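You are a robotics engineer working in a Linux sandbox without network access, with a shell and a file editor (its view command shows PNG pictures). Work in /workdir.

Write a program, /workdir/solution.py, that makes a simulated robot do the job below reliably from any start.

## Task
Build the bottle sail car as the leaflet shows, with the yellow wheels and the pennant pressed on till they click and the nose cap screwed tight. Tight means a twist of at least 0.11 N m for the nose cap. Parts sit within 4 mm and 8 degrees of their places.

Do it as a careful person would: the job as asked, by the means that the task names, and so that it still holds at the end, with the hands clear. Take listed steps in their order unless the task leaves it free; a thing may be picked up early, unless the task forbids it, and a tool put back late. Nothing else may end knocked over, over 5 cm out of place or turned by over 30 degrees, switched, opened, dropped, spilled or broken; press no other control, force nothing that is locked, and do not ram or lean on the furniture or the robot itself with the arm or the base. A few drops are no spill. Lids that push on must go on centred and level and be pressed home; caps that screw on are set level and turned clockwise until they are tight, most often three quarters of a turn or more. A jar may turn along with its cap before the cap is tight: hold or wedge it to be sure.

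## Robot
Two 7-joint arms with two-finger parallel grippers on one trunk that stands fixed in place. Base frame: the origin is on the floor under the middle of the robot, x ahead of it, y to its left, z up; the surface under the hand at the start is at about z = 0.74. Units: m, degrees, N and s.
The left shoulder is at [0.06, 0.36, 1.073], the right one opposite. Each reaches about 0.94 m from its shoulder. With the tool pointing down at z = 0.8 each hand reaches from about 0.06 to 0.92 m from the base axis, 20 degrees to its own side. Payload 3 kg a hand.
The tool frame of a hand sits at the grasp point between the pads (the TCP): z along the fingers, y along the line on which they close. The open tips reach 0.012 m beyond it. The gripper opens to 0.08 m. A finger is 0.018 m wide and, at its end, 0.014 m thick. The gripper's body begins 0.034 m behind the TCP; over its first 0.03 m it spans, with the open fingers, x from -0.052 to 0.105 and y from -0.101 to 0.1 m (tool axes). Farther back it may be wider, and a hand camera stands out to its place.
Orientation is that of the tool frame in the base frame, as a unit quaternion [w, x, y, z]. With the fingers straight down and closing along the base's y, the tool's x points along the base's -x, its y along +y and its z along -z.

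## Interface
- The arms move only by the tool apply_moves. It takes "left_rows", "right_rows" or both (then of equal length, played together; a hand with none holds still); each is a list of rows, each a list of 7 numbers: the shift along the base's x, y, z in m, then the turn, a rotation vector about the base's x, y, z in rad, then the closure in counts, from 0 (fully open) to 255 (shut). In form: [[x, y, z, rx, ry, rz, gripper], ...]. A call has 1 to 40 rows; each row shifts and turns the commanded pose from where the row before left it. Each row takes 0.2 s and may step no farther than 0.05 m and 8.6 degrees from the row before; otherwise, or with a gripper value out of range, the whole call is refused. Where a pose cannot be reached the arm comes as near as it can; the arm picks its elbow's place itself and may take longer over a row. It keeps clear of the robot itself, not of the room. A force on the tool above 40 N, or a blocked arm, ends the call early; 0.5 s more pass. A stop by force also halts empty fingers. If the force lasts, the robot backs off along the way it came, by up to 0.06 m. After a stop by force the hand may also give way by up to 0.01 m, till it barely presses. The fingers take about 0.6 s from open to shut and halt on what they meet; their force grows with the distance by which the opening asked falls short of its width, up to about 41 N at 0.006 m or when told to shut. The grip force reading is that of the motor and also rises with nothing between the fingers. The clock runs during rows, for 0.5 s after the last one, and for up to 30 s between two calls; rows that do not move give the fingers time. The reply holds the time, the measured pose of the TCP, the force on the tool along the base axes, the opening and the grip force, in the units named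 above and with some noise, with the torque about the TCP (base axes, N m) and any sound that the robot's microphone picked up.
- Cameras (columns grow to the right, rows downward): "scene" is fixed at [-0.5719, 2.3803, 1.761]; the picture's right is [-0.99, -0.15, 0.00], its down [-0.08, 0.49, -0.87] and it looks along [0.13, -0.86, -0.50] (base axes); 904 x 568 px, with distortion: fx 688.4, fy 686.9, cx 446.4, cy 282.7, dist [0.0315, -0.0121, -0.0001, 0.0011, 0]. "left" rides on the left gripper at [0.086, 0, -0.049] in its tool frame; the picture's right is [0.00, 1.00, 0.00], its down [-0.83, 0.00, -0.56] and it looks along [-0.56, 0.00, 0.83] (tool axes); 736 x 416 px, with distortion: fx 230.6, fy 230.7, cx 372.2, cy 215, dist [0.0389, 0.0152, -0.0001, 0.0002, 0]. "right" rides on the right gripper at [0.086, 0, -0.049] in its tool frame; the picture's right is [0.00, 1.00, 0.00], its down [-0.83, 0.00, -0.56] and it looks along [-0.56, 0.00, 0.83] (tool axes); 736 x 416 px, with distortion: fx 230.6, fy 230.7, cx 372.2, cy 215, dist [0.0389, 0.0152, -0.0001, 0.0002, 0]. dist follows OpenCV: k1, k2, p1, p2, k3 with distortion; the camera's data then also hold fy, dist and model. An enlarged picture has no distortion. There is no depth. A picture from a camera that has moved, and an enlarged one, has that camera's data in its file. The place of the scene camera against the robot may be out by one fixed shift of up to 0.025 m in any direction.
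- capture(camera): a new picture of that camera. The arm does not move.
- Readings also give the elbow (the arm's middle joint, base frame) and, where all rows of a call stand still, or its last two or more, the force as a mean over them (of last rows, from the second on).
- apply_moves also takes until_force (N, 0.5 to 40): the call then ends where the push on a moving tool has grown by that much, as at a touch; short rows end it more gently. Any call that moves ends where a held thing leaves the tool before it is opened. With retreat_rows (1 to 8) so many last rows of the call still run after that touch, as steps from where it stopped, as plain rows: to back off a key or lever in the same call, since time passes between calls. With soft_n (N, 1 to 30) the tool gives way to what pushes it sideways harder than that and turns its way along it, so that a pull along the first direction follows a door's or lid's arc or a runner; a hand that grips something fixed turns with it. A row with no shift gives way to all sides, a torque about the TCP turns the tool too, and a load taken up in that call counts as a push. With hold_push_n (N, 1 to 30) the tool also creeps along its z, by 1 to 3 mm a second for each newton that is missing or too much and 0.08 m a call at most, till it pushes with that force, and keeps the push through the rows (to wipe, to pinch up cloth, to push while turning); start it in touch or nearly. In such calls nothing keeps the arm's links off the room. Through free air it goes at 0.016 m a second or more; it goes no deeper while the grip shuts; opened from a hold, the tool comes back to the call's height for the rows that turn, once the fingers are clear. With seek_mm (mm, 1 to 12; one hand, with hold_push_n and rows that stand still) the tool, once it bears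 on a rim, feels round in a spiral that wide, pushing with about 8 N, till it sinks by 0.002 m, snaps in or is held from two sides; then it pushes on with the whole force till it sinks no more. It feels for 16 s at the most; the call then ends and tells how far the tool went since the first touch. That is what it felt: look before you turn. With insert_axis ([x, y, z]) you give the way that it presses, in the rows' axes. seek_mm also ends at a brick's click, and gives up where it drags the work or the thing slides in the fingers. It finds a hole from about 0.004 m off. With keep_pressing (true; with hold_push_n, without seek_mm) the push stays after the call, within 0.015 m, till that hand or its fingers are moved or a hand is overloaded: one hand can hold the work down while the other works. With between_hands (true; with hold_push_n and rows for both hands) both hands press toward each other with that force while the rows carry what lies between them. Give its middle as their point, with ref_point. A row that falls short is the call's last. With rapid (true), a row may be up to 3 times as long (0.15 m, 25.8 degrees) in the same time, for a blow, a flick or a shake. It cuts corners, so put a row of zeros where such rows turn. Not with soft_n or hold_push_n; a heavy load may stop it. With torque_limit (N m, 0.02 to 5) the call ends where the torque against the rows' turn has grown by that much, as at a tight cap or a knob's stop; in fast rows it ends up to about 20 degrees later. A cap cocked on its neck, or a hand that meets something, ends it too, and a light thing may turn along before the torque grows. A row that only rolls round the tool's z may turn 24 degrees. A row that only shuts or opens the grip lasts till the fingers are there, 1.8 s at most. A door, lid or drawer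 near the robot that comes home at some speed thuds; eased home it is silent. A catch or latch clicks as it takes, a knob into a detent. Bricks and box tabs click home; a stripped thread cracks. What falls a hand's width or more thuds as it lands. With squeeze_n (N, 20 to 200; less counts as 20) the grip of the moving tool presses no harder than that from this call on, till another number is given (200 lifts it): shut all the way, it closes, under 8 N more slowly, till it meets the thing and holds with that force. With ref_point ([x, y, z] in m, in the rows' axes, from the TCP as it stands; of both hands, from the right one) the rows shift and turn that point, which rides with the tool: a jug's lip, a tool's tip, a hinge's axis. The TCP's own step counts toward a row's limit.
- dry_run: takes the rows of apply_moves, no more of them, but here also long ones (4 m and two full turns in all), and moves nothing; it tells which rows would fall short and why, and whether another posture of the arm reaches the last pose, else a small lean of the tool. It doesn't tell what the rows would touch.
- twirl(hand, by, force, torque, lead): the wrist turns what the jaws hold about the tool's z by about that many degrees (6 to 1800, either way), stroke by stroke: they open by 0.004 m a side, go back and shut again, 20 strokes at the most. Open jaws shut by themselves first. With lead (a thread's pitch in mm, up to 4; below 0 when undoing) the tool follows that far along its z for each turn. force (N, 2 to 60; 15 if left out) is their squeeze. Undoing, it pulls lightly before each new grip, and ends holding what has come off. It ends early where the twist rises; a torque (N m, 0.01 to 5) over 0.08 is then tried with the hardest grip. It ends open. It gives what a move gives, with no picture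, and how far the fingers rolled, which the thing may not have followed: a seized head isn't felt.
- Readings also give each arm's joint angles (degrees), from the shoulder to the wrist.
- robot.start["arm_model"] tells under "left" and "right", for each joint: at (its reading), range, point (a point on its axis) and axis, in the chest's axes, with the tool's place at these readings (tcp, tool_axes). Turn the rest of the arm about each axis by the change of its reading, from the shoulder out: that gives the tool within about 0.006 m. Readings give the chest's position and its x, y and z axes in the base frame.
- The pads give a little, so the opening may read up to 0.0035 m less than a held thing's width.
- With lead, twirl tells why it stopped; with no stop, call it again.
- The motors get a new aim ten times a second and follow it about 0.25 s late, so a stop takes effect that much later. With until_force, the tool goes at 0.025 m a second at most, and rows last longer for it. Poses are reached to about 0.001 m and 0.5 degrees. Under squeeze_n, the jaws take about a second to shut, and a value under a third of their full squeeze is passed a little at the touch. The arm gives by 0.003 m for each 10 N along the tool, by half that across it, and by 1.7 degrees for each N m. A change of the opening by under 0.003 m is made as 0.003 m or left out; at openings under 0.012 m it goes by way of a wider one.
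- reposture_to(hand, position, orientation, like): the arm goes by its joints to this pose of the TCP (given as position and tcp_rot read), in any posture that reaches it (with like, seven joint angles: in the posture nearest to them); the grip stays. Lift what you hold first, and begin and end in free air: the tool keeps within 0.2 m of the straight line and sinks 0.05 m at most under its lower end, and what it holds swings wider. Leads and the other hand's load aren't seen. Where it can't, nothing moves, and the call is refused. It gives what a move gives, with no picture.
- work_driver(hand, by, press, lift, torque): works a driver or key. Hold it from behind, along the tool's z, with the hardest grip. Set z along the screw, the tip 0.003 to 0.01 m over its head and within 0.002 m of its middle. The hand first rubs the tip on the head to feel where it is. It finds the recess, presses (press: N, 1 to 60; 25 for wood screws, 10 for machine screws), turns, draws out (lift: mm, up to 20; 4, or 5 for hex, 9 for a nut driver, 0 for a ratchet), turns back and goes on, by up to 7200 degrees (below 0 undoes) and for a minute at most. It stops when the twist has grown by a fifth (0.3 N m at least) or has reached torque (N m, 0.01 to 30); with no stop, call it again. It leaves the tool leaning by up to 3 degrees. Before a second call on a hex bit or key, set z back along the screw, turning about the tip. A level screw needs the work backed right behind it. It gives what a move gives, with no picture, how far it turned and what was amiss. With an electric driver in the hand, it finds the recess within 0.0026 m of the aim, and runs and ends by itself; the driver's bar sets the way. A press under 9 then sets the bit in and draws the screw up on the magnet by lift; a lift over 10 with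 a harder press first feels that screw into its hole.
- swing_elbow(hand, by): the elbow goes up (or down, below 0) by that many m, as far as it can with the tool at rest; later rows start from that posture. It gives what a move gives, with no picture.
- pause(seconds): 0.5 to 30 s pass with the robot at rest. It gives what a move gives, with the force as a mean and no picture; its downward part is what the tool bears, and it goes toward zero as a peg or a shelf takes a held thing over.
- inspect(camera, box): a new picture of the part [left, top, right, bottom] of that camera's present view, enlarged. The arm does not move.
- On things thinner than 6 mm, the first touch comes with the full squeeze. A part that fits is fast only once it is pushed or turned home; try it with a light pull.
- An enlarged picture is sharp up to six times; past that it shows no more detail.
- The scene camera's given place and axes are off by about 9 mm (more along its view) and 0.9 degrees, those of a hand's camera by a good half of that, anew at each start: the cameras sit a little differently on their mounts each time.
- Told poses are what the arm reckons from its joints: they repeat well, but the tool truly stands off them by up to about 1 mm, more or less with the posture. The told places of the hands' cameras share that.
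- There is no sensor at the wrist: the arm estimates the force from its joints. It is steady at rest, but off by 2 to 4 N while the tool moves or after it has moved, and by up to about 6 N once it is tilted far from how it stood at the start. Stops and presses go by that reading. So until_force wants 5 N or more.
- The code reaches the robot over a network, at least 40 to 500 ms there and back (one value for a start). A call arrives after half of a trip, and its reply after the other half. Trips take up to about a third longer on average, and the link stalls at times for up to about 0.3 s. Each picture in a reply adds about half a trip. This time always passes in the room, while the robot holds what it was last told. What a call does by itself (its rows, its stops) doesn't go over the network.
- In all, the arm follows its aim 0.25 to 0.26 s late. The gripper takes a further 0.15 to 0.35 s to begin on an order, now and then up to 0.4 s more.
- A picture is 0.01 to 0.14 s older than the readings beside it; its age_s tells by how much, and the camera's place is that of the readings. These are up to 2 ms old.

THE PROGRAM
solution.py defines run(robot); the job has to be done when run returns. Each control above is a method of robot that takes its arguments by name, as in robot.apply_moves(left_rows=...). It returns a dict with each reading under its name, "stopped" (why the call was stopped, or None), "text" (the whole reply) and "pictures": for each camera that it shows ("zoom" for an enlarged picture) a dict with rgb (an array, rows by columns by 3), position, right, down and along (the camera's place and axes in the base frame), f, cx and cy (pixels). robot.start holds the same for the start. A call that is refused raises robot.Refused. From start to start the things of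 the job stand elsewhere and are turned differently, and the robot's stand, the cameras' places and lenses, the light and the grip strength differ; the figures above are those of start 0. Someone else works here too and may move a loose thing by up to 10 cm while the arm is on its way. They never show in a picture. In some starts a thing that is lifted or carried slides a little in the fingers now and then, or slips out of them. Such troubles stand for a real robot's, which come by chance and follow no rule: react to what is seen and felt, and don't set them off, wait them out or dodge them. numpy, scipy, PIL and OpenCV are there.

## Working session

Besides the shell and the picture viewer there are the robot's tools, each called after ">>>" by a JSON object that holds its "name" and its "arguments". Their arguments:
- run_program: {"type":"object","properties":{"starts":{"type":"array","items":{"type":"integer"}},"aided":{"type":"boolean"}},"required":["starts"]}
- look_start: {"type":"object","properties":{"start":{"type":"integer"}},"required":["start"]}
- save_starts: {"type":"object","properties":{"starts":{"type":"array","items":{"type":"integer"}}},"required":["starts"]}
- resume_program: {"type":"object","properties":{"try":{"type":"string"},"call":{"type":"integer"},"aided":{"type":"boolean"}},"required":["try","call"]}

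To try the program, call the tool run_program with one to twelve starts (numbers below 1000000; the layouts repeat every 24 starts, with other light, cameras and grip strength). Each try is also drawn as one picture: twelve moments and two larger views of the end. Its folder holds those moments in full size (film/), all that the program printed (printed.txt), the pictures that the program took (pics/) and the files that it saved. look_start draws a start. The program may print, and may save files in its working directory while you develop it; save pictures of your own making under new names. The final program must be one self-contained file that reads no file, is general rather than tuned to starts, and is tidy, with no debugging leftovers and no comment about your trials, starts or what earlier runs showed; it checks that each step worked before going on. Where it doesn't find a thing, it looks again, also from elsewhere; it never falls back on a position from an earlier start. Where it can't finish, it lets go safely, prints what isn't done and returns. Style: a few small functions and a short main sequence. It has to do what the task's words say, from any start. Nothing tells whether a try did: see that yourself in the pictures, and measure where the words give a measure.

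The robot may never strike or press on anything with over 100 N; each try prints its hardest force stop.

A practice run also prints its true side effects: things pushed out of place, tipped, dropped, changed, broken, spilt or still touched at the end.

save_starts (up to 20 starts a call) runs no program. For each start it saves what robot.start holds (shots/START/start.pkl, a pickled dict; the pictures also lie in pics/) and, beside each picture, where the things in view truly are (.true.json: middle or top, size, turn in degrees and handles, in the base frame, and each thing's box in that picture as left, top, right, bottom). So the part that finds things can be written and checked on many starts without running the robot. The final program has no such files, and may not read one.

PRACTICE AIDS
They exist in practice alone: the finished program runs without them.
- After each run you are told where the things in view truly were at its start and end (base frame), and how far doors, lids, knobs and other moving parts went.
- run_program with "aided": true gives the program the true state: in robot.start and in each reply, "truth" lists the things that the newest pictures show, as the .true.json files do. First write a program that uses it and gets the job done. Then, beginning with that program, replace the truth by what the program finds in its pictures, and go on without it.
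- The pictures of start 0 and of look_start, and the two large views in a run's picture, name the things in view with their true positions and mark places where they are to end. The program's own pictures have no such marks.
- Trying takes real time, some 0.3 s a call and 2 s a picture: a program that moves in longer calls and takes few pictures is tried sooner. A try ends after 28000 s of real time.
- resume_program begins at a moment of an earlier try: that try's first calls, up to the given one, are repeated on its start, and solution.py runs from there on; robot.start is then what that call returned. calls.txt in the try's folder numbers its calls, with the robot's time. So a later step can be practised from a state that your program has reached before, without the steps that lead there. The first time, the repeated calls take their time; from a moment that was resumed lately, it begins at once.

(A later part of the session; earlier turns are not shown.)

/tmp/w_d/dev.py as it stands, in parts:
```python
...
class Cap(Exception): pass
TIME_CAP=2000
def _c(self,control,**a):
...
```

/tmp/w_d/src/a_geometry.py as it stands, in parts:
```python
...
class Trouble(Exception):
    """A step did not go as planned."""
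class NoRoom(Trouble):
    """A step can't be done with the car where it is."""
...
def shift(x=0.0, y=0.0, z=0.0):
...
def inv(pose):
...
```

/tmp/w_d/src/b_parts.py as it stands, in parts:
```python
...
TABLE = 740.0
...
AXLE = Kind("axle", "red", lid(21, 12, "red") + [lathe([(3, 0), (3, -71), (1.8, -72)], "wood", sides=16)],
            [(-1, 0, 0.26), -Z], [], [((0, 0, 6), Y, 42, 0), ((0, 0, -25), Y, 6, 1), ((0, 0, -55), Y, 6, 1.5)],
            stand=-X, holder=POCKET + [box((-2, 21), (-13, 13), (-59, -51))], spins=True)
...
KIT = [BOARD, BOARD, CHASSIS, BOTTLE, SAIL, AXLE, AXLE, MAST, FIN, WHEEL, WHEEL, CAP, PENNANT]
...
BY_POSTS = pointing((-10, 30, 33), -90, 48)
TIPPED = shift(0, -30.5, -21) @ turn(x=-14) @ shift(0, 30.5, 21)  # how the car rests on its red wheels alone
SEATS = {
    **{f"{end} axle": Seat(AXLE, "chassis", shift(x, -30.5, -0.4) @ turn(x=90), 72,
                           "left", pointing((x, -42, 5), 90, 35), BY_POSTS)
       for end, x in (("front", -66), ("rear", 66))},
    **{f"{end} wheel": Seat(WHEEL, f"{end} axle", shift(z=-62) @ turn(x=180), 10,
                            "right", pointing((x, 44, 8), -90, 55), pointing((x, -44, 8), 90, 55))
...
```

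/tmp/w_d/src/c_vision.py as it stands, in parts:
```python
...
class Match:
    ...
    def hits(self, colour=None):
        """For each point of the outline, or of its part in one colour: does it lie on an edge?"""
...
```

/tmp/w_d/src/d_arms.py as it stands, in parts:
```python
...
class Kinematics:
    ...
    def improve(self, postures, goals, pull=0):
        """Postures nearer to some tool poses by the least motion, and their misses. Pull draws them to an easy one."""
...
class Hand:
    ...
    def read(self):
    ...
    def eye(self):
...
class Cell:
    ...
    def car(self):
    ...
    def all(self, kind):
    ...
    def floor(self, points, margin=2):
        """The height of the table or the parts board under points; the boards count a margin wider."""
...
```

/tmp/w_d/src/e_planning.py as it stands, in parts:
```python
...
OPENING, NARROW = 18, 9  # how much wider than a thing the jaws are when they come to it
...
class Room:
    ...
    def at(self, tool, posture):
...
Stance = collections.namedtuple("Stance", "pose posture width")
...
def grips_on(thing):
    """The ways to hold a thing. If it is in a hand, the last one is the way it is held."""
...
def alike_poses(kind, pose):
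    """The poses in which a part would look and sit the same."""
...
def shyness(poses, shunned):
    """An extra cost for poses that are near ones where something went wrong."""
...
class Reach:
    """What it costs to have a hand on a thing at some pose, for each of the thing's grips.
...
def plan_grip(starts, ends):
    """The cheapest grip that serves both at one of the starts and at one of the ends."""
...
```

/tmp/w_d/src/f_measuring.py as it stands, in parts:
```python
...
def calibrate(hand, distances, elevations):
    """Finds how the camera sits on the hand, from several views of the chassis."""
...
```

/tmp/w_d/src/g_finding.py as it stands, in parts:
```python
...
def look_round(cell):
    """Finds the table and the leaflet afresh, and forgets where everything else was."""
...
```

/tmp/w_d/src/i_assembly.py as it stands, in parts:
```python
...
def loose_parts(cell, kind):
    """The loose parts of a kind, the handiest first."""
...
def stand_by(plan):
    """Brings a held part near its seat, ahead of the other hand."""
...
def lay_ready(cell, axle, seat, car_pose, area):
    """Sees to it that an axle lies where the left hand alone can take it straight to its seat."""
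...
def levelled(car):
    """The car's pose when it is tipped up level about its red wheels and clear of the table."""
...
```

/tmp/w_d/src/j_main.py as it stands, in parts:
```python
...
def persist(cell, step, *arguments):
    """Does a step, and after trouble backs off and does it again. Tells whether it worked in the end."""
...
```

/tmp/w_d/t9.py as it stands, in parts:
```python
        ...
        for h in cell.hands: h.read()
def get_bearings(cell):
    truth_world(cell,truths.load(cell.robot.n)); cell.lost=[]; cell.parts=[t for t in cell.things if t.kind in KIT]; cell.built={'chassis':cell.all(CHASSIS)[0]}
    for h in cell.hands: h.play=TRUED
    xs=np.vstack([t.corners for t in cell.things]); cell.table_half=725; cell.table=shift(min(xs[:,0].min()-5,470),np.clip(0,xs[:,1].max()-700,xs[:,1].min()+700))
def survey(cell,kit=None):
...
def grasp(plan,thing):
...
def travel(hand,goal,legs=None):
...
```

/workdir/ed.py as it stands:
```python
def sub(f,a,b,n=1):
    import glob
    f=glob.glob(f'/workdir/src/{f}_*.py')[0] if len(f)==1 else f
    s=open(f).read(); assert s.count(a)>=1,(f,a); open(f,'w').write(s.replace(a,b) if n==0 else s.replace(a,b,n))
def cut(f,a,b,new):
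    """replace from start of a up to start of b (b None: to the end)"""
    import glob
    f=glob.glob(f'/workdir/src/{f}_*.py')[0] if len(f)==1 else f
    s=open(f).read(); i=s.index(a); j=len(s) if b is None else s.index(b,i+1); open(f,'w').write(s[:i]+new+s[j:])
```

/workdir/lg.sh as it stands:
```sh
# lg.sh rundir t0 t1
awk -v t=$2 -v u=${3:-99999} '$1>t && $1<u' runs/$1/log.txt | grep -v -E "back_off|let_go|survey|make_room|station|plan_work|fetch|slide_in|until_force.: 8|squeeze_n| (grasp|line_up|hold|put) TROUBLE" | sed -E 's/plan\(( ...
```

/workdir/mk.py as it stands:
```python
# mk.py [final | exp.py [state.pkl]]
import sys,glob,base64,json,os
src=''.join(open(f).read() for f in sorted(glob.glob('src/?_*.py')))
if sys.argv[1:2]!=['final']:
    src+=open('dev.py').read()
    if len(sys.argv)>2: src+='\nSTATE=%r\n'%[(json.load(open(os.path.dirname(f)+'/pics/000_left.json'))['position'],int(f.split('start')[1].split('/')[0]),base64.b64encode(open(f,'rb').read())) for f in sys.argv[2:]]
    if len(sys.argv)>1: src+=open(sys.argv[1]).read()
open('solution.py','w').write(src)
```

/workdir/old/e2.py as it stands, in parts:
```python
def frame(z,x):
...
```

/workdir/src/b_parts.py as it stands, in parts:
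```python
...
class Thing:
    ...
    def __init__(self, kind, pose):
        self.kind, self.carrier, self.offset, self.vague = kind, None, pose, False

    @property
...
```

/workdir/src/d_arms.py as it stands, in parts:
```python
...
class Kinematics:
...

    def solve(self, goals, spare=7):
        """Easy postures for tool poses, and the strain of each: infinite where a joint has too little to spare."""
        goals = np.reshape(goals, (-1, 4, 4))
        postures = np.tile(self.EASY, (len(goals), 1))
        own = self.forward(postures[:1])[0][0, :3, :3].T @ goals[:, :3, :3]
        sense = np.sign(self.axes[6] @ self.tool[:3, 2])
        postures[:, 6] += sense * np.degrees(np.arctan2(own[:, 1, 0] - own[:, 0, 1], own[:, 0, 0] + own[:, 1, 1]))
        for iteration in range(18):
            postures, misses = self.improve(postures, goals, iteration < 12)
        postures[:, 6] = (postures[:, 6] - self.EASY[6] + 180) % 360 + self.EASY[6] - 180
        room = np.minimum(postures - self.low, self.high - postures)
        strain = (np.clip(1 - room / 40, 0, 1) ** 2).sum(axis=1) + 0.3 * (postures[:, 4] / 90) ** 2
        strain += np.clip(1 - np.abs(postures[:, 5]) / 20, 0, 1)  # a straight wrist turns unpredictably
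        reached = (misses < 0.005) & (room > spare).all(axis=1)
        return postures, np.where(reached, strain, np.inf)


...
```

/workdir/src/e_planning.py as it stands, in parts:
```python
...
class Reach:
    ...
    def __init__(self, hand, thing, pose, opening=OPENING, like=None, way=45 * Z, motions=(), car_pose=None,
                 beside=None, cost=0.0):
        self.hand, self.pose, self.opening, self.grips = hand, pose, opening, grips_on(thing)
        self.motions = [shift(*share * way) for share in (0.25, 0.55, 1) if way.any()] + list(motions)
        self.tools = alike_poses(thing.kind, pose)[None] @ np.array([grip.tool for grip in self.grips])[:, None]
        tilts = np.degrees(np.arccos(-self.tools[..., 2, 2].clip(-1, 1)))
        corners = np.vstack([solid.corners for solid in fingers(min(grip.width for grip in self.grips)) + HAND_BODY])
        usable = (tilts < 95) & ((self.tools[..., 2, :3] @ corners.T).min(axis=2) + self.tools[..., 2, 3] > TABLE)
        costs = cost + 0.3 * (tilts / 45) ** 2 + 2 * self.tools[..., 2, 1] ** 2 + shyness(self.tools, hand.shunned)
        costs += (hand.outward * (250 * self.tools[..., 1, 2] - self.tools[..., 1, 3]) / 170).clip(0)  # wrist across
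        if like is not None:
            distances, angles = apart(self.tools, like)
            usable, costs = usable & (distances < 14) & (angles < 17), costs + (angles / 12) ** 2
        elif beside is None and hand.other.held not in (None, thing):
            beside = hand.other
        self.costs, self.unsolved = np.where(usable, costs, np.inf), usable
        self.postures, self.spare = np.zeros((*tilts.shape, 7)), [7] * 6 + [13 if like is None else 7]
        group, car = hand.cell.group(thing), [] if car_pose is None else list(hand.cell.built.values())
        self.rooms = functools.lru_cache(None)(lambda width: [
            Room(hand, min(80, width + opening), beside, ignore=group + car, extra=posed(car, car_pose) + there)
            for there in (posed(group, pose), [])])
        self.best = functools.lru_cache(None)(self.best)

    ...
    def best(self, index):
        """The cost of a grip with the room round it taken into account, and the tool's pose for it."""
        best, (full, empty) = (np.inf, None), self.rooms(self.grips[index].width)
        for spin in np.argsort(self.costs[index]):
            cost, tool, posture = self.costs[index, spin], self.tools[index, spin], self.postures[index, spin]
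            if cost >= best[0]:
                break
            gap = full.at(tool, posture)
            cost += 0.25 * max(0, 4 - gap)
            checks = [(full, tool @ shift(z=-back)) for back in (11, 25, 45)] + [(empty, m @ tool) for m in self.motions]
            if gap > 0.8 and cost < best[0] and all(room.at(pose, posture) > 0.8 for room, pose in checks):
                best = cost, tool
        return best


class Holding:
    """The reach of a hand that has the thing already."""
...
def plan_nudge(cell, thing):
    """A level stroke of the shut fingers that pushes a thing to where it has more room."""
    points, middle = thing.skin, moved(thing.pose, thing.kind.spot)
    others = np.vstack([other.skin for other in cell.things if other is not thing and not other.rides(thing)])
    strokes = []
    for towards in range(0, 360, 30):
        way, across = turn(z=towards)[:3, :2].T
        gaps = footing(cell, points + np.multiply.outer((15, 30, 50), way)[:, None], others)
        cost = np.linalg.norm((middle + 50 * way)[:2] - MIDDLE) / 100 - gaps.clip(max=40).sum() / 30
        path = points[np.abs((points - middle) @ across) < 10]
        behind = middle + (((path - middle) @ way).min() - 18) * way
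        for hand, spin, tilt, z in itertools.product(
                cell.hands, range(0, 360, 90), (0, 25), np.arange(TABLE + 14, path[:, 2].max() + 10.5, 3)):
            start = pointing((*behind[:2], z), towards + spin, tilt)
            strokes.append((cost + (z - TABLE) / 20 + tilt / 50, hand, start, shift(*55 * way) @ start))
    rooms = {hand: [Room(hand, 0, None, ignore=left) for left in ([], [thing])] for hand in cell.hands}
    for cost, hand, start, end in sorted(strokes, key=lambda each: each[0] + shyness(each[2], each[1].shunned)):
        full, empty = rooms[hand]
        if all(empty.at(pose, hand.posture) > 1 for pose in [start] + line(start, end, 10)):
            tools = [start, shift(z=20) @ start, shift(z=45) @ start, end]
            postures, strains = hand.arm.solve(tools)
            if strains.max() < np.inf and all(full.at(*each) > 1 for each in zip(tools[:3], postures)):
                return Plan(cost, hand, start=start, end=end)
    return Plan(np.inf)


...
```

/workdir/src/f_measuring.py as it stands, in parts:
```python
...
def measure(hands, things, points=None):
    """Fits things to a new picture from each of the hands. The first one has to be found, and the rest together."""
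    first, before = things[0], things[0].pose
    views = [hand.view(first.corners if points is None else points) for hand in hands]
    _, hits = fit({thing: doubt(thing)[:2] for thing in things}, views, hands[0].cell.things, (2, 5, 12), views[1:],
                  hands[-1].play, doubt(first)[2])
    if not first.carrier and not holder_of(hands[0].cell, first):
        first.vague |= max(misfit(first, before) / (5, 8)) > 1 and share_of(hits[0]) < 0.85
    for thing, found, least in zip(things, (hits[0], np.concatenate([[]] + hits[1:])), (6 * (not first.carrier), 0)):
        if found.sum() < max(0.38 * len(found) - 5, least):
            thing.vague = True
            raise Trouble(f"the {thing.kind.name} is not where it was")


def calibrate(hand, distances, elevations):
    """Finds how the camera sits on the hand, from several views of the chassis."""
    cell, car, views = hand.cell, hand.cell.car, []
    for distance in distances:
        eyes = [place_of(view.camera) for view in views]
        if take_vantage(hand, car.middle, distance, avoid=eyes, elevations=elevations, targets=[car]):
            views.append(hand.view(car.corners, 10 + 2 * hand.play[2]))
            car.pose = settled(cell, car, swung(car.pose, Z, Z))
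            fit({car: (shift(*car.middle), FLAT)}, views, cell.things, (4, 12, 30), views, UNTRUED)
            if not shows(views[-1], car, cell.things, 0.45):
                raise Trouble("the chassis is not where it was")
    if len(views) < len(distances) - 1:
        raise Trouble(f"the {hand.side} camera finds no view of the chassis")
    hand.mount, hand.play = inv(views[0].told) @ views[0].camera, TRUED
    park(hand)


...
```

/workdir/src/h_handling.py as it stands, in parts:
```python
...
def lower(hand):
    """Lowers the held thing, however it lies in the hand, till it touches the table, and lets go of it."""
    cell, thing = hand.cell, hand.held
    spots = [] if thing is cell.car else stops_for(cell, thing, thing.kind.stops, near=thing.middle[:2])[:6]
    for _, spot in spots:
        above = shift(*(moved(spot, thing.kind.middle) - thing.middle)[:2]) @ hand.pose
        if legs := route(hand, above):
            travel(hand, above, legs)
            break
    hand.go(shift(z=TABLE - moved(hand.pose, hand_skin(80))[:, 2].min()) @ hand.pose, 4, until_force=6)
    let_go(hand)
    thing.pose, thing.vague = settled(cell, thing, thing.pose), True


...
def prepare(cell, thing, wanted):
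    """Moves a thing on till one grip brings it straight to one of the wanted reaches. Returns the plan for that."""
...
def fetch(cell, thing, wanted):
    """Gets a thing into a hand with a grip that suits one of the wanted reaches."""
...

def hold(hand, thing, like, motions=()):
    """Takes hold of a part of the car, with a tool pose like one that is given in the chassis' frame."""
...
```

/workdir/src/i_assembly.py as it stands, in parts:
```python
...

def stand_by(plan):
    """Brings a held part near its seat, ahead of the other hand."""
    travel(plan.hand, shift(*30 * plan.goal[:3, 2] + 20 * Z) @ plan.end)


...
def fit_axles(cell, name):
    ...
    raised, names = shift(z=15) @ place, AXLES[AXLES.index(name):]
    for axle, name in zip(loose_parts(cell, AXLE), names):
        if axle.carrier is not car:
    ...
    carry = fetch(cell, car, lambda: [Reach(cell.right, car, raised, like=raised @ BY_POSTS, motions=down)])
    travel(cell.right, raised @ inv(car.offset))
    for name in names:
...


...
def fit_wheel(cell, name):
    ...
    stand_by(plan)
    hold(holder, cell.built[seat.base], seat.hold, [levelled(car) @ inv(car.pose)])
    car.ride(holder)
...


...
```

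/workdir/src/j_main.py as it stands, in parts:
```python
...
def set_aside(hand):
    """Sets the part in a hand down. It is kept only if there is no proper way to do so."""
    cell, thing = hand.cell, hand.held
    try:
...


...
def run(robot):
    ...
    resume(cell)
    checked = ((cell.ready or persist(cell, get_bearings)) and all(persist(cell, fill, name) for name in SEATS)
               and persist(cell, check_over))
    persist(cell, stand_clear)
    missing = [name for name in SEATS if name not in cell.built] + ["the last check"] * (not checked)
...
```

```bash
cd /workdir && cat > /tmp/p3.py <<'EOF'
from ed import *
# A: reach at the stand-offs
sub('d','    def solve(self, goals, spare=7):','''    def near(self, posture, goals):
        """The postures for some tool poses near that of a posture; none if one of them is out of reach."""
        postures = np.tile(posture, (len(goals), 1))
        for _ in range(5):
            postures, misses = self.improve(postures, np.array(goals))
        room = np.minimum(postures - self.low, self.high - postures)
        return list(postures) if misses.max() < 0.005 and room.min() > 3.5 else []

    def solve(self, goals, spare=7):''')
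cut('e','            checks = [(full, tool @ shift(z=-back))','        return best\n\n\nclass Holding','''            if gap > 0.8 and cost < best[0]:
                poses = [tool @ shift(z=-back) for back in (11, 25, 45)] + [motion @ tool for motion in self.motions]
                checks = list(zip([full] * 3 + [empty] * len(self.motions), poses, self.hand.arm.near(posture, poses)))
                if checks and all(room.at(*where) > 0.8 for room, *where in checks):
                    best = cost, tool
''')
# B: grips that went wrong
sub('b','''        self.kind, self.carrier, self.offset, self.vague = kind, None, pose, False
''','''        self.kind, self.carrier, self.offset = kind, None, pose
        self.vague, self.shunned = False, []
''')
sub('e','''        self.tools = alike_poses(thing.kind, pose)[None] @ np.array([grip.tool for grip in self.grips])[:, None]
''','''        tools = np.array([grip.tool for grip in self.grips])[:, None]
        self.tools, cost = alike_poses(thing.kind, pose)[None] @ tools, cost + shyness(tools, thing.shunned)
''')
sub('j','''    cell, thing = hand.cell, hand.held
    try:
''','''    cell, thing = hand.cell, hand.held
    thing.shunned.append(grips_on(thing)[-1].tool)
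    try:
''')
sub('j','"""Sets the part in a hand down. It is kept only if there is no proper way to do so."""','"""Sets the part in a hand down, to be taken another way. It is kept only if there is no proper way to do so."""')
cut('f','    for thing, found, least in zip(things','def calibrate(','''    for thing, found in zip(things, (hits[0], np.concatenate([[]] + hits[1:]))):
        needed = 0.38 * len(found) - (12 if isinstance(thing.carrier, Hand) else 5)
        if found.sum() < max(needed, 6 * (thing is first and not first.carrier)):
            thing.vague = True
            raise Trouble(f"the {thing.kind.name} is not where it was")


''')
# C: the holder leaves room for its partner
cut('h','def hold(',None,'''def hold(hand, thing, like, partner=None, motion=np.eye(4)):
    """Takes hold of a part of the car, with a tool pose like one that is given in the chassis' frame.

    There has to be room for a motion of the car, and after it for the end of the other hand's plan.
    """
    beside = partner and Stance(inv(motion) @ partner.end, partner.hand.arm.solve(partner.end)[0][0], partner.width)
    for _ in range(3):
        reach = Reach(hand, thing, thing.pose, OPENING, hand.cell.car.pose @ like, 0 * Z, [motion], beside=beside)
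        plan = plan_grip([reach], [reach])
        if plan.hand and grasp(plan, thing):
            return
    raise NoRoom(f"the {thing.kind.name} can't be held")
''')
sub('i','hold(holder, cell.built[seat.base], seat.hold, [levelled(car) @ inv(car.pose)])','hold(holder, cell.built[seat.base], seat.hold, plan, levelled(car) @ inv(car.pose))')
sub('i','''    stand_by(plan)
    hold(cell.right, bottle, seat.hold)
''','''    stand_by(plan)
    hold(cell.right, bottle, seat.hold, plan)
''')
# D
cut('i','    for axle, name in zip(loose_parts(cell, AXLE), names):','    travel(cell.right, raised','''
    def wanted():
        return [Reach(cell.right, car, raised, like=raised @ BY_POSTS, motions=[place @ TIPPED @ inv(raised)])]

    holding = inv(raised) @ prepare(cell, car, wanted).end
    for axle, name in zip(loose_parts(cell, AXLE), names):
        if not axle.carrier and not car.carrier:
            lay_ready(cell, axle, SEATS[name]._replace(hold=holding), raised, area)
    carry = fetch(cell, car, wanted)
''')
# E
sub('e','''        for hand, spin, tilt, z in itertools.product(
                cell.hands, range(0, 360, 90), (0, 25), np.arange(TABLE + 14, path[:, 2].max() + 10.5, 3)):
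''','''        heights = np.arange(cell.floor(behind) + 13.3, path[:, 2].max() + 11, 3)
        for hand, spin, tilt, z in itertools.product(cell.hands, range(0, 360, 90), (0, 25), heights):
''')
# F
cut('g','def get_bearings(',None,'''def get_bearings(cell, kit, distances, elevations):
    """Finds the things of a kit, and then calibrates the cameras from some distances and elevations."""
    look_round(cell)
    survey(cell, kit)
    for hand in cell.hands:
        calibrate(hand, distances, elevations)
''')
cut('j','    checked = (','    persist(cell, stand_clear)','''    steps = [(get_bearings, KIT[:3], (400, 380, 360, 340), (55, 70)),
             (get_bearings, KIT, (320, 300, 280, 170, 150), (30, 45, 65)),
             *((fill, name) for name in SEATS),
             (check_over,)]
    checked = all(persist(cell, *step) for step in steps[2 * cell.ready:])
''')
EOF
PYTHONPATH=. python /tmp/p3.py; sed -i 's/^def get_bearings(cell):/def get_bearings(cell,*a):/' t9.py; export OMP_NUM_THREADS=1; (timeout 560 python t9.py 16 > /tmp/o16.txt 2>&1 &) ; V=1 timeout 560 python t9.py 14 > /tmp/o14.txt 2>&1; grep -A40 "SAVED pennant" /tmp/o14.txt | grep -v "fit#\|^ *[0-9.]*      " | cut -c1-200 | head -40; tail -1 /tmp/o14.txt; cut -c1-220 /tmp/o16.txt
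```

```text
 685.2 SAVED pennant t=685.20
 694.6 fetch  pennant 
 694.6 nudge  pennant
 694.6 plan_nudge  pennant
 694.6   -> plan(right c=2.25 w=None at [ 798. -313.  762.] z[-0. -0. -1.] x[-0.5 -0.9  0. ] -> [ 770. -360.  762.] z[-0. -0. -1.] x[-0.5 -0.9  0. ]) (0.6s)
 716.0 grasp plan(right c=3.76 w=16 at [ 762. -379.  756.] z[ 0. -0. -1.] x[-0.9 -0.3  0. ] -> [651.  46. 941.] z[-0.5  0.9 -0. ] x[-0. -0.  1.]) pennant
 728.4 line_up plan(right c=3.76 w=16 at [ 762. -379.  756.] z[ 0. -0. -1.] x[-0.9 -0.3  0. ] -> [651.  46. 941.] z[-0.5  0.9 -0. ] x[-0. -0.  1.]) pennant 
 745.2 slide_in plan(right c=3.76 w=16 at [ 762. -379.  756.] z[ 0. -0. -1.] x[-0.9 -0.3  0. ] -> [651.  46. 941.] z[-0.5  0.9 -0. ] x[-0. -0.  1.]) pennant  3
 747.8 stands 6.000000000000005 6.772982327651023e-15
 748.8 stands 2.500000000000002 6.9660613937916426e-15
 748.8 let_go right 10
 751.6 fetch  pennant 
 751.6 grasp plan(left c=0.16 w=16 at [647.  53. 947.] z[-0.  0. -1.] x[ 1.  -0.1 -0. ] -> [647.  53. 945.] z[-0. -0. -1.] x[ 0.6  0.8 -0. ]) pennant
 770.4 line_up plan(left c=0.16 w=16 at [647.  53. 947.] z[-0.  0. -1.] x[ 1.  -0.1 -0. ] -> [647.  53. 945.] z[-0. -0. -1.] x[ 0.6  0.8 -0. ]) pennant 
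 781.8 slide_in plan(left c=0.16 w=16 at [647.  53. 947.] z[-0.  0. -1.] x[ 1.  -0.1 -0. ] -> [647.  53. 945.] z[-0. -0. -1.] x[ 0.6  0.8 -0. ]) pennant  3
 784.4 stands 6.000000000000005 3.9885442564007597e-16
 785.4 stands 2.500000000000002 1.661893440166983e-16
 785.4 press_on plan(left c=0.16 w=16 at [647.  53. 947.] z[-0.  0. -1.] x[ 1.  -0.1 -0. ] -> [647.  53. 945.] z[-0. -0. -1.] x[ 0.6  0.8 -0. ]) pennant pennant
 788.2 eased left [647.3  52.7 944.4] w15.0 F [0. 0. 0.] M [0.0, 0.0, 0.0]
 788.2 let_go left 10
 791.0 check_over 
 809.6 FINAL front axle [0. 0.]
 809.6 FINAL rear axle [0. 0.]
 809.6 FINAL rear wheel [0. 0.]
 809.6 FINAL front wheel [0. 0.]
 809.6 FINAL bottle [0. 0.]
 809.6 FINAL cap [0. 0.]
 809.6 FINAL fin [0. 0.]
 809.6 FINAL mast [0. 0.]
 809.6 FINAL sail [0. 0.]
 809.6 FINAL pennant [0. 0.]
The sail car is built.
   built 10 sim 818 s, calls 311, cpu 117 s swings 3
   built 10 sim 818 s, calls 311, cpu 117 s swings 3
== layout 16
```

```bash
cd /workdir && sleep 15; cut -c1-220 /tmp/o16.txt; export OMP_NUM_THREADS=1; (timeout 300 python t9.py 3 > /tmp/o3.txt 2>&1 &) ; timeout 300 python t9.py 19 | cut -c1-200; sleep 5; cut -c1-200 /tmp/o3.txt
```

```text
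== layout 16
== layout 19
    - nudge  pennant
The sail car is built.
   built 10 sim 846 s, calls 322, cpu 127 s swings 1
== layout 3
   fake: near limit right [   7.3   68.    15.2   30.    25.8  118.6 -123.5] t 777
The sail car is built.
   built 10 sim 833 s, calls 314, cpu 129 s swings 4
```

```bash
cd /workdir && cut -c1-220 /tmp/o16.txt; ps aux | grep t9 | head -3; export OMP_NUM_THREADS=1; V=1 timeout 150 python t9.py 16 | grep -v "fit#\|^ *[0-9.]*      " | cut -c1-220 | head -40
```

```text
== layout 16
The sail car is built.
   built 10 sim 812 s, calls 310, cpu 147 s swings 0
agent    12931  0.0  0.0   4320  2632 ?        S    11:08   0:00 grep t9
== layout 16
   0.0 SAVED front_axle t=0.00
   7.6 make_room  [front axle rear axle rear wheel front wheel] 180
   7.6 plan_work_place  [   ] 180
   7.6   -> [pose[640. 160. 761.] h180  [bottle]] (3.7s)
   7.6 fetch  bottle 
   7.6 grasp plan(right c=0.63 w=26 at [501. 121. 867.] z[-0.1  0.5 -0.9] x[ 0.2 -0.8 -0.5] -> [ 638. -512.  867.] z[-0.4  0.2 -0.9] x[ 0.8 -0.4 -0.5]) bottle
  20.2 put plan(right c=0.63 w=26 at [501. 121. 867.] z[-0.1  0.5 -0.9] x[ 0.2 -0.8 -0.5] -> [ 638. -512.  867.] z[-0.4  0.2 -0.9] x[ 0.8 -0.4 -0.5]) bottle
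  36.8 let_go right
  39.6 plan_regrip  chassis [ ] []
  39.6   -> plan(left c=2.40 w=22 at [612.  95. 773.] z[-0. -0. -1.] x[ 0.1  1.  -0. ] -> [607.  50. 773.] z[-0. -0. -1.] x[ 0.9  0.5 -0. ]) (8.4s)
  39.6 grasp plan(left c=2.40 w=22 at [612.  95. 773.] z[-0. -0. -1.] x[ 0.1  1.  -0. ] -> [607.  50. 773.] z[-0. -0. -1.] x[ 0.9  0.5 -0. ]) chassis
  58.2 put plan(left c=2.40 w=22 at [612.  95. 773.] z[-0. -0. -1.] x[ 0.1  1.  -0. ] -> [607.  50. 773.] z[-0. -0. -1.] x[ 0.9  0.5 -0. ]) chassis
  64.8 let_go left
  67.6 fetch  axle 
  67.6 grasp plan(left c=0.29 w=42 at [535. 439. 770.] z[-0.2  0.  -1. ] x[-1.   0.1  0.2] -> [830. 485. 762.] z[ 0.   0.4 -0.9] x[0.  0.9 0.4]) axle
  81.4 put plan(left c=0.29 w=42 at [535. 439. 770.] z[-0.2  0.  -1. ] x[-1.   0.1  0.2] -> [830. 485. 762.] z[ 0.   0.4 -0.9] x[0.  0.9 0.4]) axle
  92.2 let_go left
  95.0 fetch  chassis 
  95.0 grasp plan(right c=1.90 w=64 at [674.  54. 780.] z[-0.3  0.6 -0.8] x[-0.4  0.7  0.6] -> [650. 130. 810.] z[-0.   0.6 -0.8] x[-0.   0.8  0.6]) chassis
 117.2 fetch  axle 
 117.2 grasp plan(left c=1.16 w=42 at [830. 488. 763.] z[ 0.  -0.3 -1. ] x[-0.  -1.   0.3] -> [706. 200. 776.] z[ 0.  -0.5 -0.9] x[-0.  -0.9  0.5]) axle
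 130.0 line_up plan(left c=1.16 w=42 at [830. 488. 763.] z[ 0.  -0.3 -1. ] x[-0.  -1.   0.3] -> [706. 200. 776.] z[ 0.  -0.5 -0.9] x[-0.  -0.9  0.5]) axle 
 138.2 slide_in plan(left c=1.16 w=42 at [830. 488. 763.] z[ 0.  -0.3 -1. ] x[-0.  -1.   0.3] -> [706. 200. 776.] z[ 0.  -0.5 -0.9] x[-0.  -0.9  0.5]) axle 
 140.8 stands 64.99999999999991 7.263470949440415e-15
 145.0 stands -0.5000000000000424 5.587285345723877e-17
 145.0 let_go left 10
 147.8 fetch  axle 
 147.8 grasp plan(left c=2.68 w=42 at [542. 516. 777.] z[ 0.5 -0.3 -0.8] x[0.9 0.  0.5] -> [574. 200. 783.] z[ 0.  -0.5 -0.9] x[-0.  -0.9  0.5]) axle
 160.2 line_up plan(left c=2.68 w=42 at [542. 516. 777.] z[ 0.5 -0.3 -0.8] x[0.9 0.  0.5] -> [574. 200. 783.] z[ 0.  -0.5 -0.9] x[-0.  -0.9  0.5]) axle 
 168.6 slide_in plan(left c=2.68 w=42 at [542. 516. 777.] z[ 0.5 -0.3 -0.8] x[0.9 0.  0.5] -> [574. 200. 783.] z[ 0.  -0.5 -0.9] x[-0.  -0.9  0.5]) axle 
 171.2 stands 64.99999999999989 7.263470949440412e-15
 175.4 stands -0.5000000000000282 5.587285345723719e-17
 175.4 let_go left 10
 184.0 put plan(right c=1.90 w=64 at [674.  54. 780.] z[-0.3  0.6 -0.8] x[-0.4  0.7  0.6] -> [650. 130. 810.] z[-0.   0.6 -0.8] x[-0.   0.8  0.6]) chassis
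 190.8 let_go right
 193.6 SAVED rear_wheel t=193.60
 199.8 station  [rear wheel front wheel] 180
 199.8 make_room  [rear wheel front wheel] 180
 199.8 plan_work_place  [ ] 180
```

```bash
cd /workdir && sed -i 's/^TIME_CAP=2000/TIME_CAP=3000/' dev.py && python mk.py
```

```text
(no output)
```

>>> {"name": "run_program", "arguments": {"starts": [163,182,171]}}

```text
start 163: the program ran to its end; ended at 1711 s after 843 calls; force stops 0; side effects: none; picture: runs/033_start163/film.png
truly, at the start (base frame, m): car chassis middle [0.775, 0.047, 0.762], turned -89.0 degrees; wheel axle middle [0.694, 0.446, 0.77], turned -82.0 degrees; wheel axle middle [0.705, 0.372, 0.77], turned -82.0 degrees; body bottle middle [0.849, 0.197, 0.802], turned 12.0 degrees; sail mast middle [0.839, -0.305, 0.837], turned -84.0 degrees; striped sail middle [0.815, -0.189, 0.794], turned -84.0 degrees; tail fin middle [0.71, -0.297, 0.774], turned -84.0 degrees; cap wheel middle [0.815, 0.465, 0.77], turned -82.0 degrees; cap wheel middle [0.826, 0.391, 0.77], turned -82.0 degrees; nose cap middle [0.605, -0.006, 0.746], turned 14.0 degrees; mast pennant middle [0.655, -0.374, 0.749], turned -166.0 degrees; sail car second parts board middle [0.759, -0.233, 0.757], turned -84.0 degrees; sail car first parts board middle [0.757, 0.379, 0.756], turned -82.0 degrees
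truly, at the end (base frame, m): car chassis middle [0.663, 0.078, 0.776], turned -104.0 degrees; wheel axle middle [0.645, 0.014, 0.761], turned -104.0 degrees; wheel axle middle [0.677, 0.142, 0.761], turned -104.0 degrees; body bottle middle [0.671, 0.103, 0.792], turned -16.0 degrees; sail mast middle [0.65, 0.029, 0.859], turned -70.0 degrees; striped sail middle [0.643, -0.001, 0.884], turned -103.0 degrees; tail fin middle [0.641, -0.011, 0.796], turned -104.0 degrees; cap wheel middle [0.714, 0.133, 0.761], turned -104.0 degrees; cap wheel middle [0.682, 0.005, 0.761], turned -104.0 degrees; nose cap middle [0.686, 0.159, 0.791], turned 174.0 degrees; mast pennant middle [0.646, 0.014, 0.954], turned -104.0 degrees
the jaws did not get round the cap; backing off
the right hand did not arrive: there is no clear way; backing off
The sail car is built.

start 182: the program ran to its end; ended at 2089 s after 942 calls; force stops 0; side effects: none; picture: runs/033_start182/film.png
truly, at the start (base frame, m): car chassis middle [0.746, 0.095, 0.762], turned -64.0 degrees; wheel axle middle [0.65, 0.452, 0.77], turned -79.0 degrees; wheel axle middle [0.665, 0.379, 0.77], turned -79.0 degrees; body bottle middle [0.607, 0.141, 0.802], turned 135.0 degrees; sail mast middle [0.78, -0.277, 0.836], turned -98.0 degrees; striped sail middle [0.782, -0.158, 0.794], turned -98.0 degrees; tail fin middle [0.654, -0.237, 0.774], turned -98.0 degrees; cap wheel middle [0.771, 0.478, 0.77], turned -79.0 degrees; cap wheel middle [0.785, 0.404, 0.77], turned -79.0 degrees; nose cap middle [0.913, 0.4, 0.746], turned 120.0 degrees; mast pennant middle [0.778, -0.355, 0.745], turned -81.0 degrees; sail car second parts board middle [0.717, -0.188, 0.757], turned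 -98.0 degrees; sail car first parts board middle [0.717, 0.389, 0.756], turned -79.0 degrees
truly, at the end (base frame, m): car chassis middle [0.723, 0.098, 0.776], turned -106.0 degrees; wheel axle middle [0.703, 0.035, 0.761], turned -105.0 degrees; wheel axle middle [0.739, 0.162, 0.761], turned -106.0 degrees; body bottle middle [0.731, 0.124, 0.792], turned -17.0 degrees; sail mast middle [0.71, 0.049, 0.859], turned -161.0 degrees; striped sail middle [0.714, 0.018, 0.884], turned -83.0 degrees; tail fin middle [0.698, 0.01, 0.796], turned -106.0 degrees; cap wheel middle [0.776, 0.152, 0.761], turned -106.0 degrees; cap wheel middle [0.74, 0.024, 0.761], turned -105.0 degrees; nose cap middle [0.747, 0.18, 0.791], turned -15.0 degrees; mast pennant middle [0.808, -0.096, 0.754], turned -18.0 degrees; sail car first parts board middle [0.717, 0.389, 0.756], turned -79.0 degrees
something slipped out of the right hand; backing off
the mast is not where it was; backing off
the mast is not where it was; backing off
the mast is not where it was; backing off
the mast is not where it was; backing off
the mast is not where it was; backing off
the mast is not where it was; backing off
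the mast is not where it was; backing off
the mast is not where it was; backing off
the mast is not where it was; backing off
the mast is not where it was; backing off
Not done: pennant, the last check

start 171: the program ran to its end; ended at 2079 s after 917 calls; force stops 0; side effects: none; picture: runs/033_start171/film.png
truly, at the start (base frame, m): car chassis middle [0.753, 0.017, 0.762], turned -70.0 degrees; wheel axle middle [0.78, 0.355, 0.77], turned -95.0 degrees; wheel axle middle [0.773, 0.281, 0.77], turned -95.0 degrees; body bottle middle [0.646, 0.278, 0.802], turned 60.0 degrees; sail mast middle [0.836, -0.331, 0.837], turned -86.0 degrees; striped sail middle [0.813, -0.214, 0.794], turned -86.0 degrees; tail fin middle [0.706, -0.32, 0.774], turned -86.0 degrees; cap wheel middle [0.903, 0.346, 0.77], turned -95.0 degrees; cap wheel middle [0.896, 0.271, 0.77], turned -95.0 degrees; nose cap middle [0.744, 0.169, 0.755], turned -158.0 degrees; mast pennant middle [0.644, -0.125, 0.748], turned -163.0 degrees; sail car second parts board middle [0.756, -0.258, 0.757], turned -86.0 degrees; sail car first parts board middle [0.826, 0.276, 0.756], turned -95.0 degrees
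truly, at the end (base frame, m): car chassis middle [0.761, -0.007, 0.776], turned -90.0 degrees; wheel axle middle [0.759, -0.073, 0.761], turned -91.0 degrees; wheel axle middle [0.76, 0.059, 0.761], turned -90.0 degrees; body bottle middle [0.761, 0.018, 0.792], turned 178.0 degrees; sail mast middle [0.763, -0.058, 0.859], turned -123.0 degrees; striped sail middle [0.763, -0.088, 0.885], turned -91.0 degrees; tail fin middle [0.76, -0.098, 0.796], turned -91.0 degrees; cap wheel middle [0.798, 0.059, 0.761], turned -90.0 degrees; cap wheel middle [0.797, -0.073, 0.761], turned -91.0 degrees; nose cap middle [0.762, 0.076, 0.791], turned -6.0 degrees; mast pennant middle [0.765, -0.073, 0.954], turned -92.0 degrees
something slipped out of the right hand; backing off
The sail car is built.
```

```bash
cd /workdir; python - <<'EOF'
import os,re,numpy as np
for run in ('033_start163','033_start182','033_start171','032_start160','031_start158'):
    log=open(f'runs/{run}/log.txt').read()
    fits={int(m[2]):float(m[1]) for m in re.finditer(r'^ *([\d.]+) +fit#(\d+)',log,re.M)}
    calls=[(float(l.split()[1]),l.split()[3]) for l in open(f'runs/{run}/calls.txt') if len(l.split())>3]
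    pts=[(os.path.getmtime(f'runs/{run}/fit{n:03d}.jpg'),t) for n,t in sorted(fits.items()) if os.path.exists(f'runs/{run}/fit{n:03d}.jpg')]
    A=[];b=[]
    for (r0,t0),(r1,t1) in zip(pts,pts[1:]):
        c=[k for t,k in calls if t0<t<=t1+1]; A.append([t1-t0,c.count('apply_moves'),c.count('inspect'),c.count('dry_run')]); b.append(r1-r0)
    A=np.array(A);b=np.array(b); x=np.linalg.lstsq(A,b,rcond=None)[0]
    print(run,'real %.0f sim %.0f'%(b.sum(),A[:,0].sum()),'coef',x.round(2),'rate by fifths',[round(bb.sum()/aa[:,0].sum(),1) for aa,bb in zip(np.array_split(A,8),np.array_split(b,8))], 'begin',__import__('time').strftime('%H:%M',__import__('time').gmtime(pts[0][0])),'end',__import__('time').strftime('%H:%M',__import__('time').gmtime(pts[-1][0])))
EOF
ls -l --time-style=+%H:%M:%S runs/011_start*/survey.pkl | awk '{print $6,$7}'; nproc; uptime; ps aux --sort=-%cpu | head -5 | cut -c1-150
```

```text
033_start163 real 4110 sim 1651 coef [ 2.53  2.85 -0.97 -7.44] rate by fifths [np.float64(1.7), np.float64(1.8), np.float64(2.4), np.float64(2.3), np.float64(2.3), np.float64(3.9), np.float64(2.8), np.float64(2.4)] begin 11:13 end 12:21
033_start182 real 5139 sim 2026 coef [ 2.71  3.85 -1.67 -8.74] rate by fifths [np.float64(1.7), np.float64(2.2), np.float64(2.5), np.float64(2.1), np.float64(4.3), np.float64(2.4), np.float64(2.5), np.float64(2.4)] begin 11:13 end 12:38
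033_start171 real 4731 sim 2010 coef [ 1.42  4.93  0.79 -4.52] rate by fifths [np.float64(1.6), np.float64(1.8), np.float64(2.3), np.float64(2.3), np.float64(3.8), np.float64(2.7), np.float64(2.0), np.float64(2.1)] begin 11:13 end 12:32
032_start160 real 4101 sim 1956 coef [  2.91   0.41  -1.58 -10.58] rate by fifths [np.float64(1.8), np.float64(2.0), np.float64(1.8), np.float64(2.0), np.float64(2.3), np.float64(2.0), np.float64(2.7), np.float64(2.0)] begin 09:49 end 10:57
031_start158 real 3501 sim 1966 coef [ 1.65  0.74  0.88 -2.68] rate by fifths [np.float64(1.8), np.float64(1.8), np.float64(1.8), np.float64(1.9), np.float64(1.8), np.float64(1.6), np.float64(1.9), np.float64(1.6)] begin 08:34 end 09:32
21:22:08 runs/011_start0/survey.pkl
21:22:33 runs/011_start1/survey.pkl
21:22:31 runs/011_start2/survey.pkl
21:22:07 runs/011_start3/survey.pkl
21:22:09 runs/011_start4/survey.pkl
21:22:07 runs/011_start5/survey.pkl
2
 12:41:42 up 16:51,  0 users,  load average: 0.15, 0.16, 0.27
USER       PID %CPU %MEM    VSZ   RSS TTY      STAT START   TIME COMMAND
root     11235  0.7  0.0      0     0 ?        I    08:12   2:06 [kdamond.0]
root        41  0.2  0.0      0     0 ?        SN   Dec25   2:30 [khugepaged]
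root         1  0.2  0.3  64060 13144 ?        S<Ll Dec25   2:21 /process_api --firecracker-init --addr 0.0.0.0:2024 --max-ws-buffer-size 32768 --bloc
```

View /workdir/runs/033_start163/film.png

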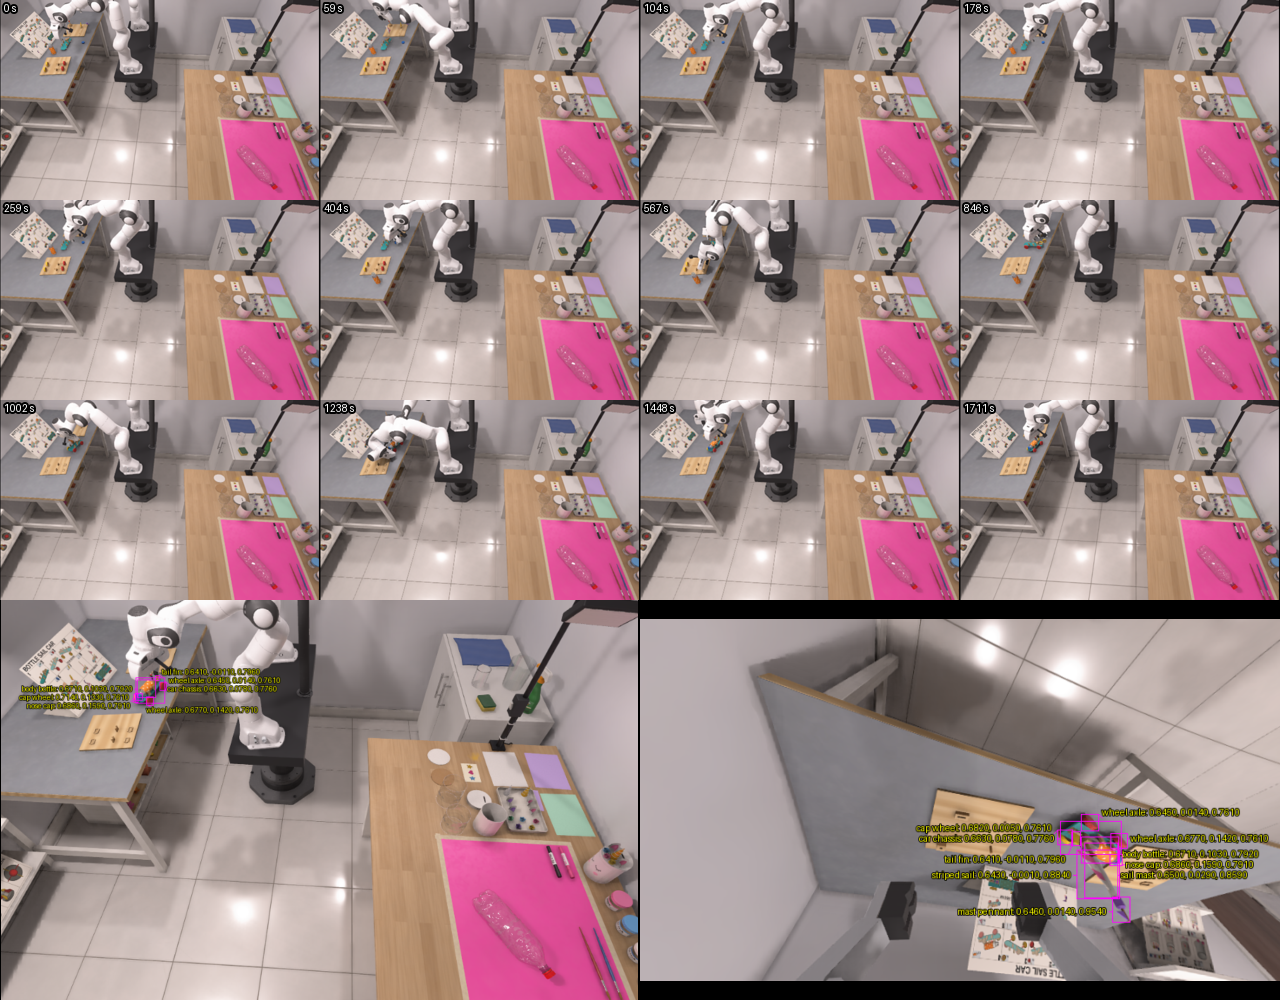

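```bash
cd /workdir && grep -E "SAVED (sail|pennant)" runs/033_start182/log.txt | head -3; t=$(grep "SAVED sail" runs/033_start182/log.txt | head -1 | awk '{print $1}'); ./lg.sh 033_start182 $t | grep -v "^ *[0-9.]* l \|^ *[0-9.]* r " | sed 's/array//g' | cut -c1-200 | head -64
```

```text
1327.2 SAVED sail t=1327.20
1356.9 SAVED sail t=1356.90
1437.2 SAVED pennant t=1437.20
1338.0 grasp plan(right w13 [ 786. -129. 831.] z[ 0. 0.2 -1. ]) sail
1347.3 fit#116 sail 0.58/91 d=[ 1. -0. -1.6 0.1 -0.1 0.1]
1354.0 SLIP/REFUSED [-0.0001, -0.0001, 1.073] | chest axes: [[1.0, 0.0, 0.0001], [0.0, 1.0, 0.0], [-0.0001, 0.0, 1.0]] | stopped in row 5 (right hand): the held thing lef
1354.0 TROUBLE something slipped out of the right hand
1354.0 recover 
1356.9 SAVED sail t=1356.90
1362.5 fit#117 sail 0.32/22 d=[-2. -2.1 -3.9 -2.1 -3.8 4.3]
1362.5 fit#118 sail 0.07/127 d=[ 0.7 -1.2 0.7 -0.3 0.8 -13.9]
1362.5 recognise#119 pink [ 760. -172. 780.] -> ('sail', [783.0, -159.0, 795.0], [-0.05, 0.0, 1.0], -93, '') 3.6s
1362.5 grasp plan(right w13 [ 784. -131. 830.] z[ 0. 0.2 -1. ]) sail
1385.4 fit#120 sail 0.63/93 d=[ 3.1 0.5 -1.5 -0.2 -0.2 0.1]
1392.8 fit#121 sail 0.73/85 d=[-0.3 -0.4 -0.5 -0.4 -0.1 -0.6]
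1392.8 line_up plan(right w13 [ 784. -131. 830.] z[ 0. 0.2 -1. ]) sail 
1406.0 fit#122 sail 0.82/131 d=[ 0.3 0.3 0. 0.2 -0.1 0.1] mast 0.33/73 d=[-0.1 -0.5 -0. -0.1 -0.3 0.2] chassis 0.69/130 d=[-0.3 -0.5 -0.1 0. 0.5 0.2]
1411.6 fit#123 sail 0.80/133 d=[ 0.1 0. 0.5 -0.2 -0. -0.1] mast 0.46/78 d=[ 0.2 -0.1 0.6 -0. 0. 0. ] chassis 0.70/135 d=[ 0. -0.2 0.4 0. 0.3 0. ]
1419.5 fit#124 sail 0.82/137 d=[-0.4 -0.4 -0.5 -0.2 0. -0. ] mast 0.46/65 d=[-0.2 -0.6 0.7 -0.1 0.1 0. ] chassis 0.69/137 d=[-0.3 -0.7 0.5 -0.1 0.1 0. ]
1419.5 stands 100.41937606038287 1.0591704960778348
1429.5 fit#125 sail 0.79/124 d=[ 0.2 -0.2 -0.2 -0. -0.1 -0.2] mast 0.66/38 d=[ 0.1 0.6 -0.4 0.2 0.5 -0. ] chassis 0.76/248 d=[ 0.5 0.8 -0.1 0.6 -0.5 -0. ]
1429.5 stands 0.022605431308693823 0.38795339838815074
1437.2 SAVED pennant t=1437.20
1447.3 plan_regrip pennant [ ] [ ]
1447.3 -> plan(inf)
1447.3 plan_meeting pennant [ ] [ ]
1447.3 -> plan(right w40 [ 778. -346. 756.] z[ 0.1 -0.3 -1. ])
1447.3 grasp plan(right w40 [ 778. -346. 756.] z[ 0.1 -0.3 -1. ]) pennant
1484.6 fit#126 pennant 0.98/244 d=[-0.5 -0.8 -0.7 0. 0. -0.3]
1491.8 fit#127 pennant 0.99/161 d=[-0.8 1.2 -0.8 -0.3 1.9 0.5]
1501.5 fit#128 pennant 0.86/201 d=[-0.3 0.1 -0.8 -0.6 -0.5 -0. ]
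1501.5 grasp plan(left w16 [625. 7. 914.] z[ 0.5 -0.6 -0.6]) pennant
1511.8 swing from [ -30.9 44.2 75.9 129. 51.7 -28.3 -175.7] [601.2 32.3 973.1]
1513.3 SWING {'hand': 'left', 'by': 0.0363617966266936} [ -26.3 32.8 63.8 134.3 25.7 -22.4 -143.6] sag 3 [600.7 32.1 972.9] t: 1513.3 | left_position: [0.6007, 0.0321, 0.
1515.0 fit#129 pennant 0.89/363 d=[ 1.5 -1.9 -0.4 0.4 0.6 0.1]
1530.3 fit#130 pennant 0.37/41 d=[ 1.5 -0.8 -0.6 -0.6 0.5 -2.8]
1530.3 line_up plan(left w16 [625. 7. 914.] z[ 0.5 -0.6 -0.6]) pennant 
1540.3 swing from [-58.7 98.9 80.6 139.9 -5.1 -27.9 -95.3] [616.1 97.4 976.9]
1541.9 SWING {'hand': 'left', 'by': 0.3454967796015095} [-54.3 85. 70.3 136.7 -34.4 -31.8 -59.7] sag 283 [616.1 97.7 976.6] t: 1541.9 | left_position: [0.6161, 0.0977, 0.
1549.2 fit#131 pennant 0.88/104 d=[-1.5 -0.8 0.5 1. 2. -0.6] mast 0.93/41 d=[-1.9 -1.5 -1.2 1.2 -0. 1.3] chassis 0.00/0 d=[-2.9 -1.2 -0.6 0.6 -0. 1.3] sail 0.11/171 d=[-1
1549.2 TROUBLE the mast is not where it was
1549.2 recover 
1549.2 set_aside left
1549.2 fit#132 pennant 0.83/115 d=[-0.3 0.3 -0.3 0.4 0.5 0.4]
1549.2 plan_rest pennant [] 
1549.2 -> plan(inf)
1549.2 SAVED pennant t=1549.20
1577.8 line_up plan(left w16 [ 440. 381. 1080.] z[ 0.2 -0.1 -1. ]) pennant 
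1592.5 fit#133 pennant 0.89/107 d=[-0.1 -0.4 0.5 -0.3 -0.3 -0.8] mast 0.97/38 d=[ 0. 0.5 -0. 0.2 -0.1 2.1] chassis 0.00/0 d=[-1.7 0.9 0. 0.1 -0. 2.1] sail 0.14/182 d=[ 0.
1592.5 TROUBLE the mast is not where it was
1592.5 recover 
1592.5 set_aside left
1592.5 fit#134 pennant 0.84/123 d=[-0.3 0.4 -0.5 0.3 0.4 0.7]
1592.5 plan_rest pennant [] 
1592.5 -> plan(inf)
1592.5 SAVED pennant t=1592.50
1613.9 line_up plan(left w16 [ 440. 380. 1080.] z[ 0.2 -0.1 -1. ]) pennant 
1629.0 fit#135 pennant 0.85/110 d=[ 0. -0.1 0.3 -0.3 -0.2 -0.9] mast 0.92/38 d=[-1.7 -0.5 -0.2 0.9 0.3 2.4] chassis 0.00/0 d=[-3.8 0.1 -0. 0.3 0.1 2.4] sail 0.12/173 d=[-
1629.0 TROUBLE the mast is not where it was
1629.0 recover 
1629.0 set_aside left
1629.0 fit#136 pennant 0.86/125 d=[-0.1 0.1 -0.1 0. 0.2 0.9]
1629.0 plan_rest pennant [] 
1629.0 -> plan(inf)
1629.0 SAVED pennant t=1629.00
1656.0 line_up plan(left w16 [ 440. 380. 1080.] z[ 0.2 -0.1 -1. ]) pennant 
1672.8 fit#137 pennant 0.88/107 d=[ 0.4 -0.3 0.3 -0.3 -0.2 0.1] mast 0.95/39 d=[-0.2 -0.8 0.2 -0.2 0.1 0.7] chassis 0.00/0 d=[-0.8 -0.7 0.1 -0.1 0.1 0.7] sail 0.12/191 d=
```

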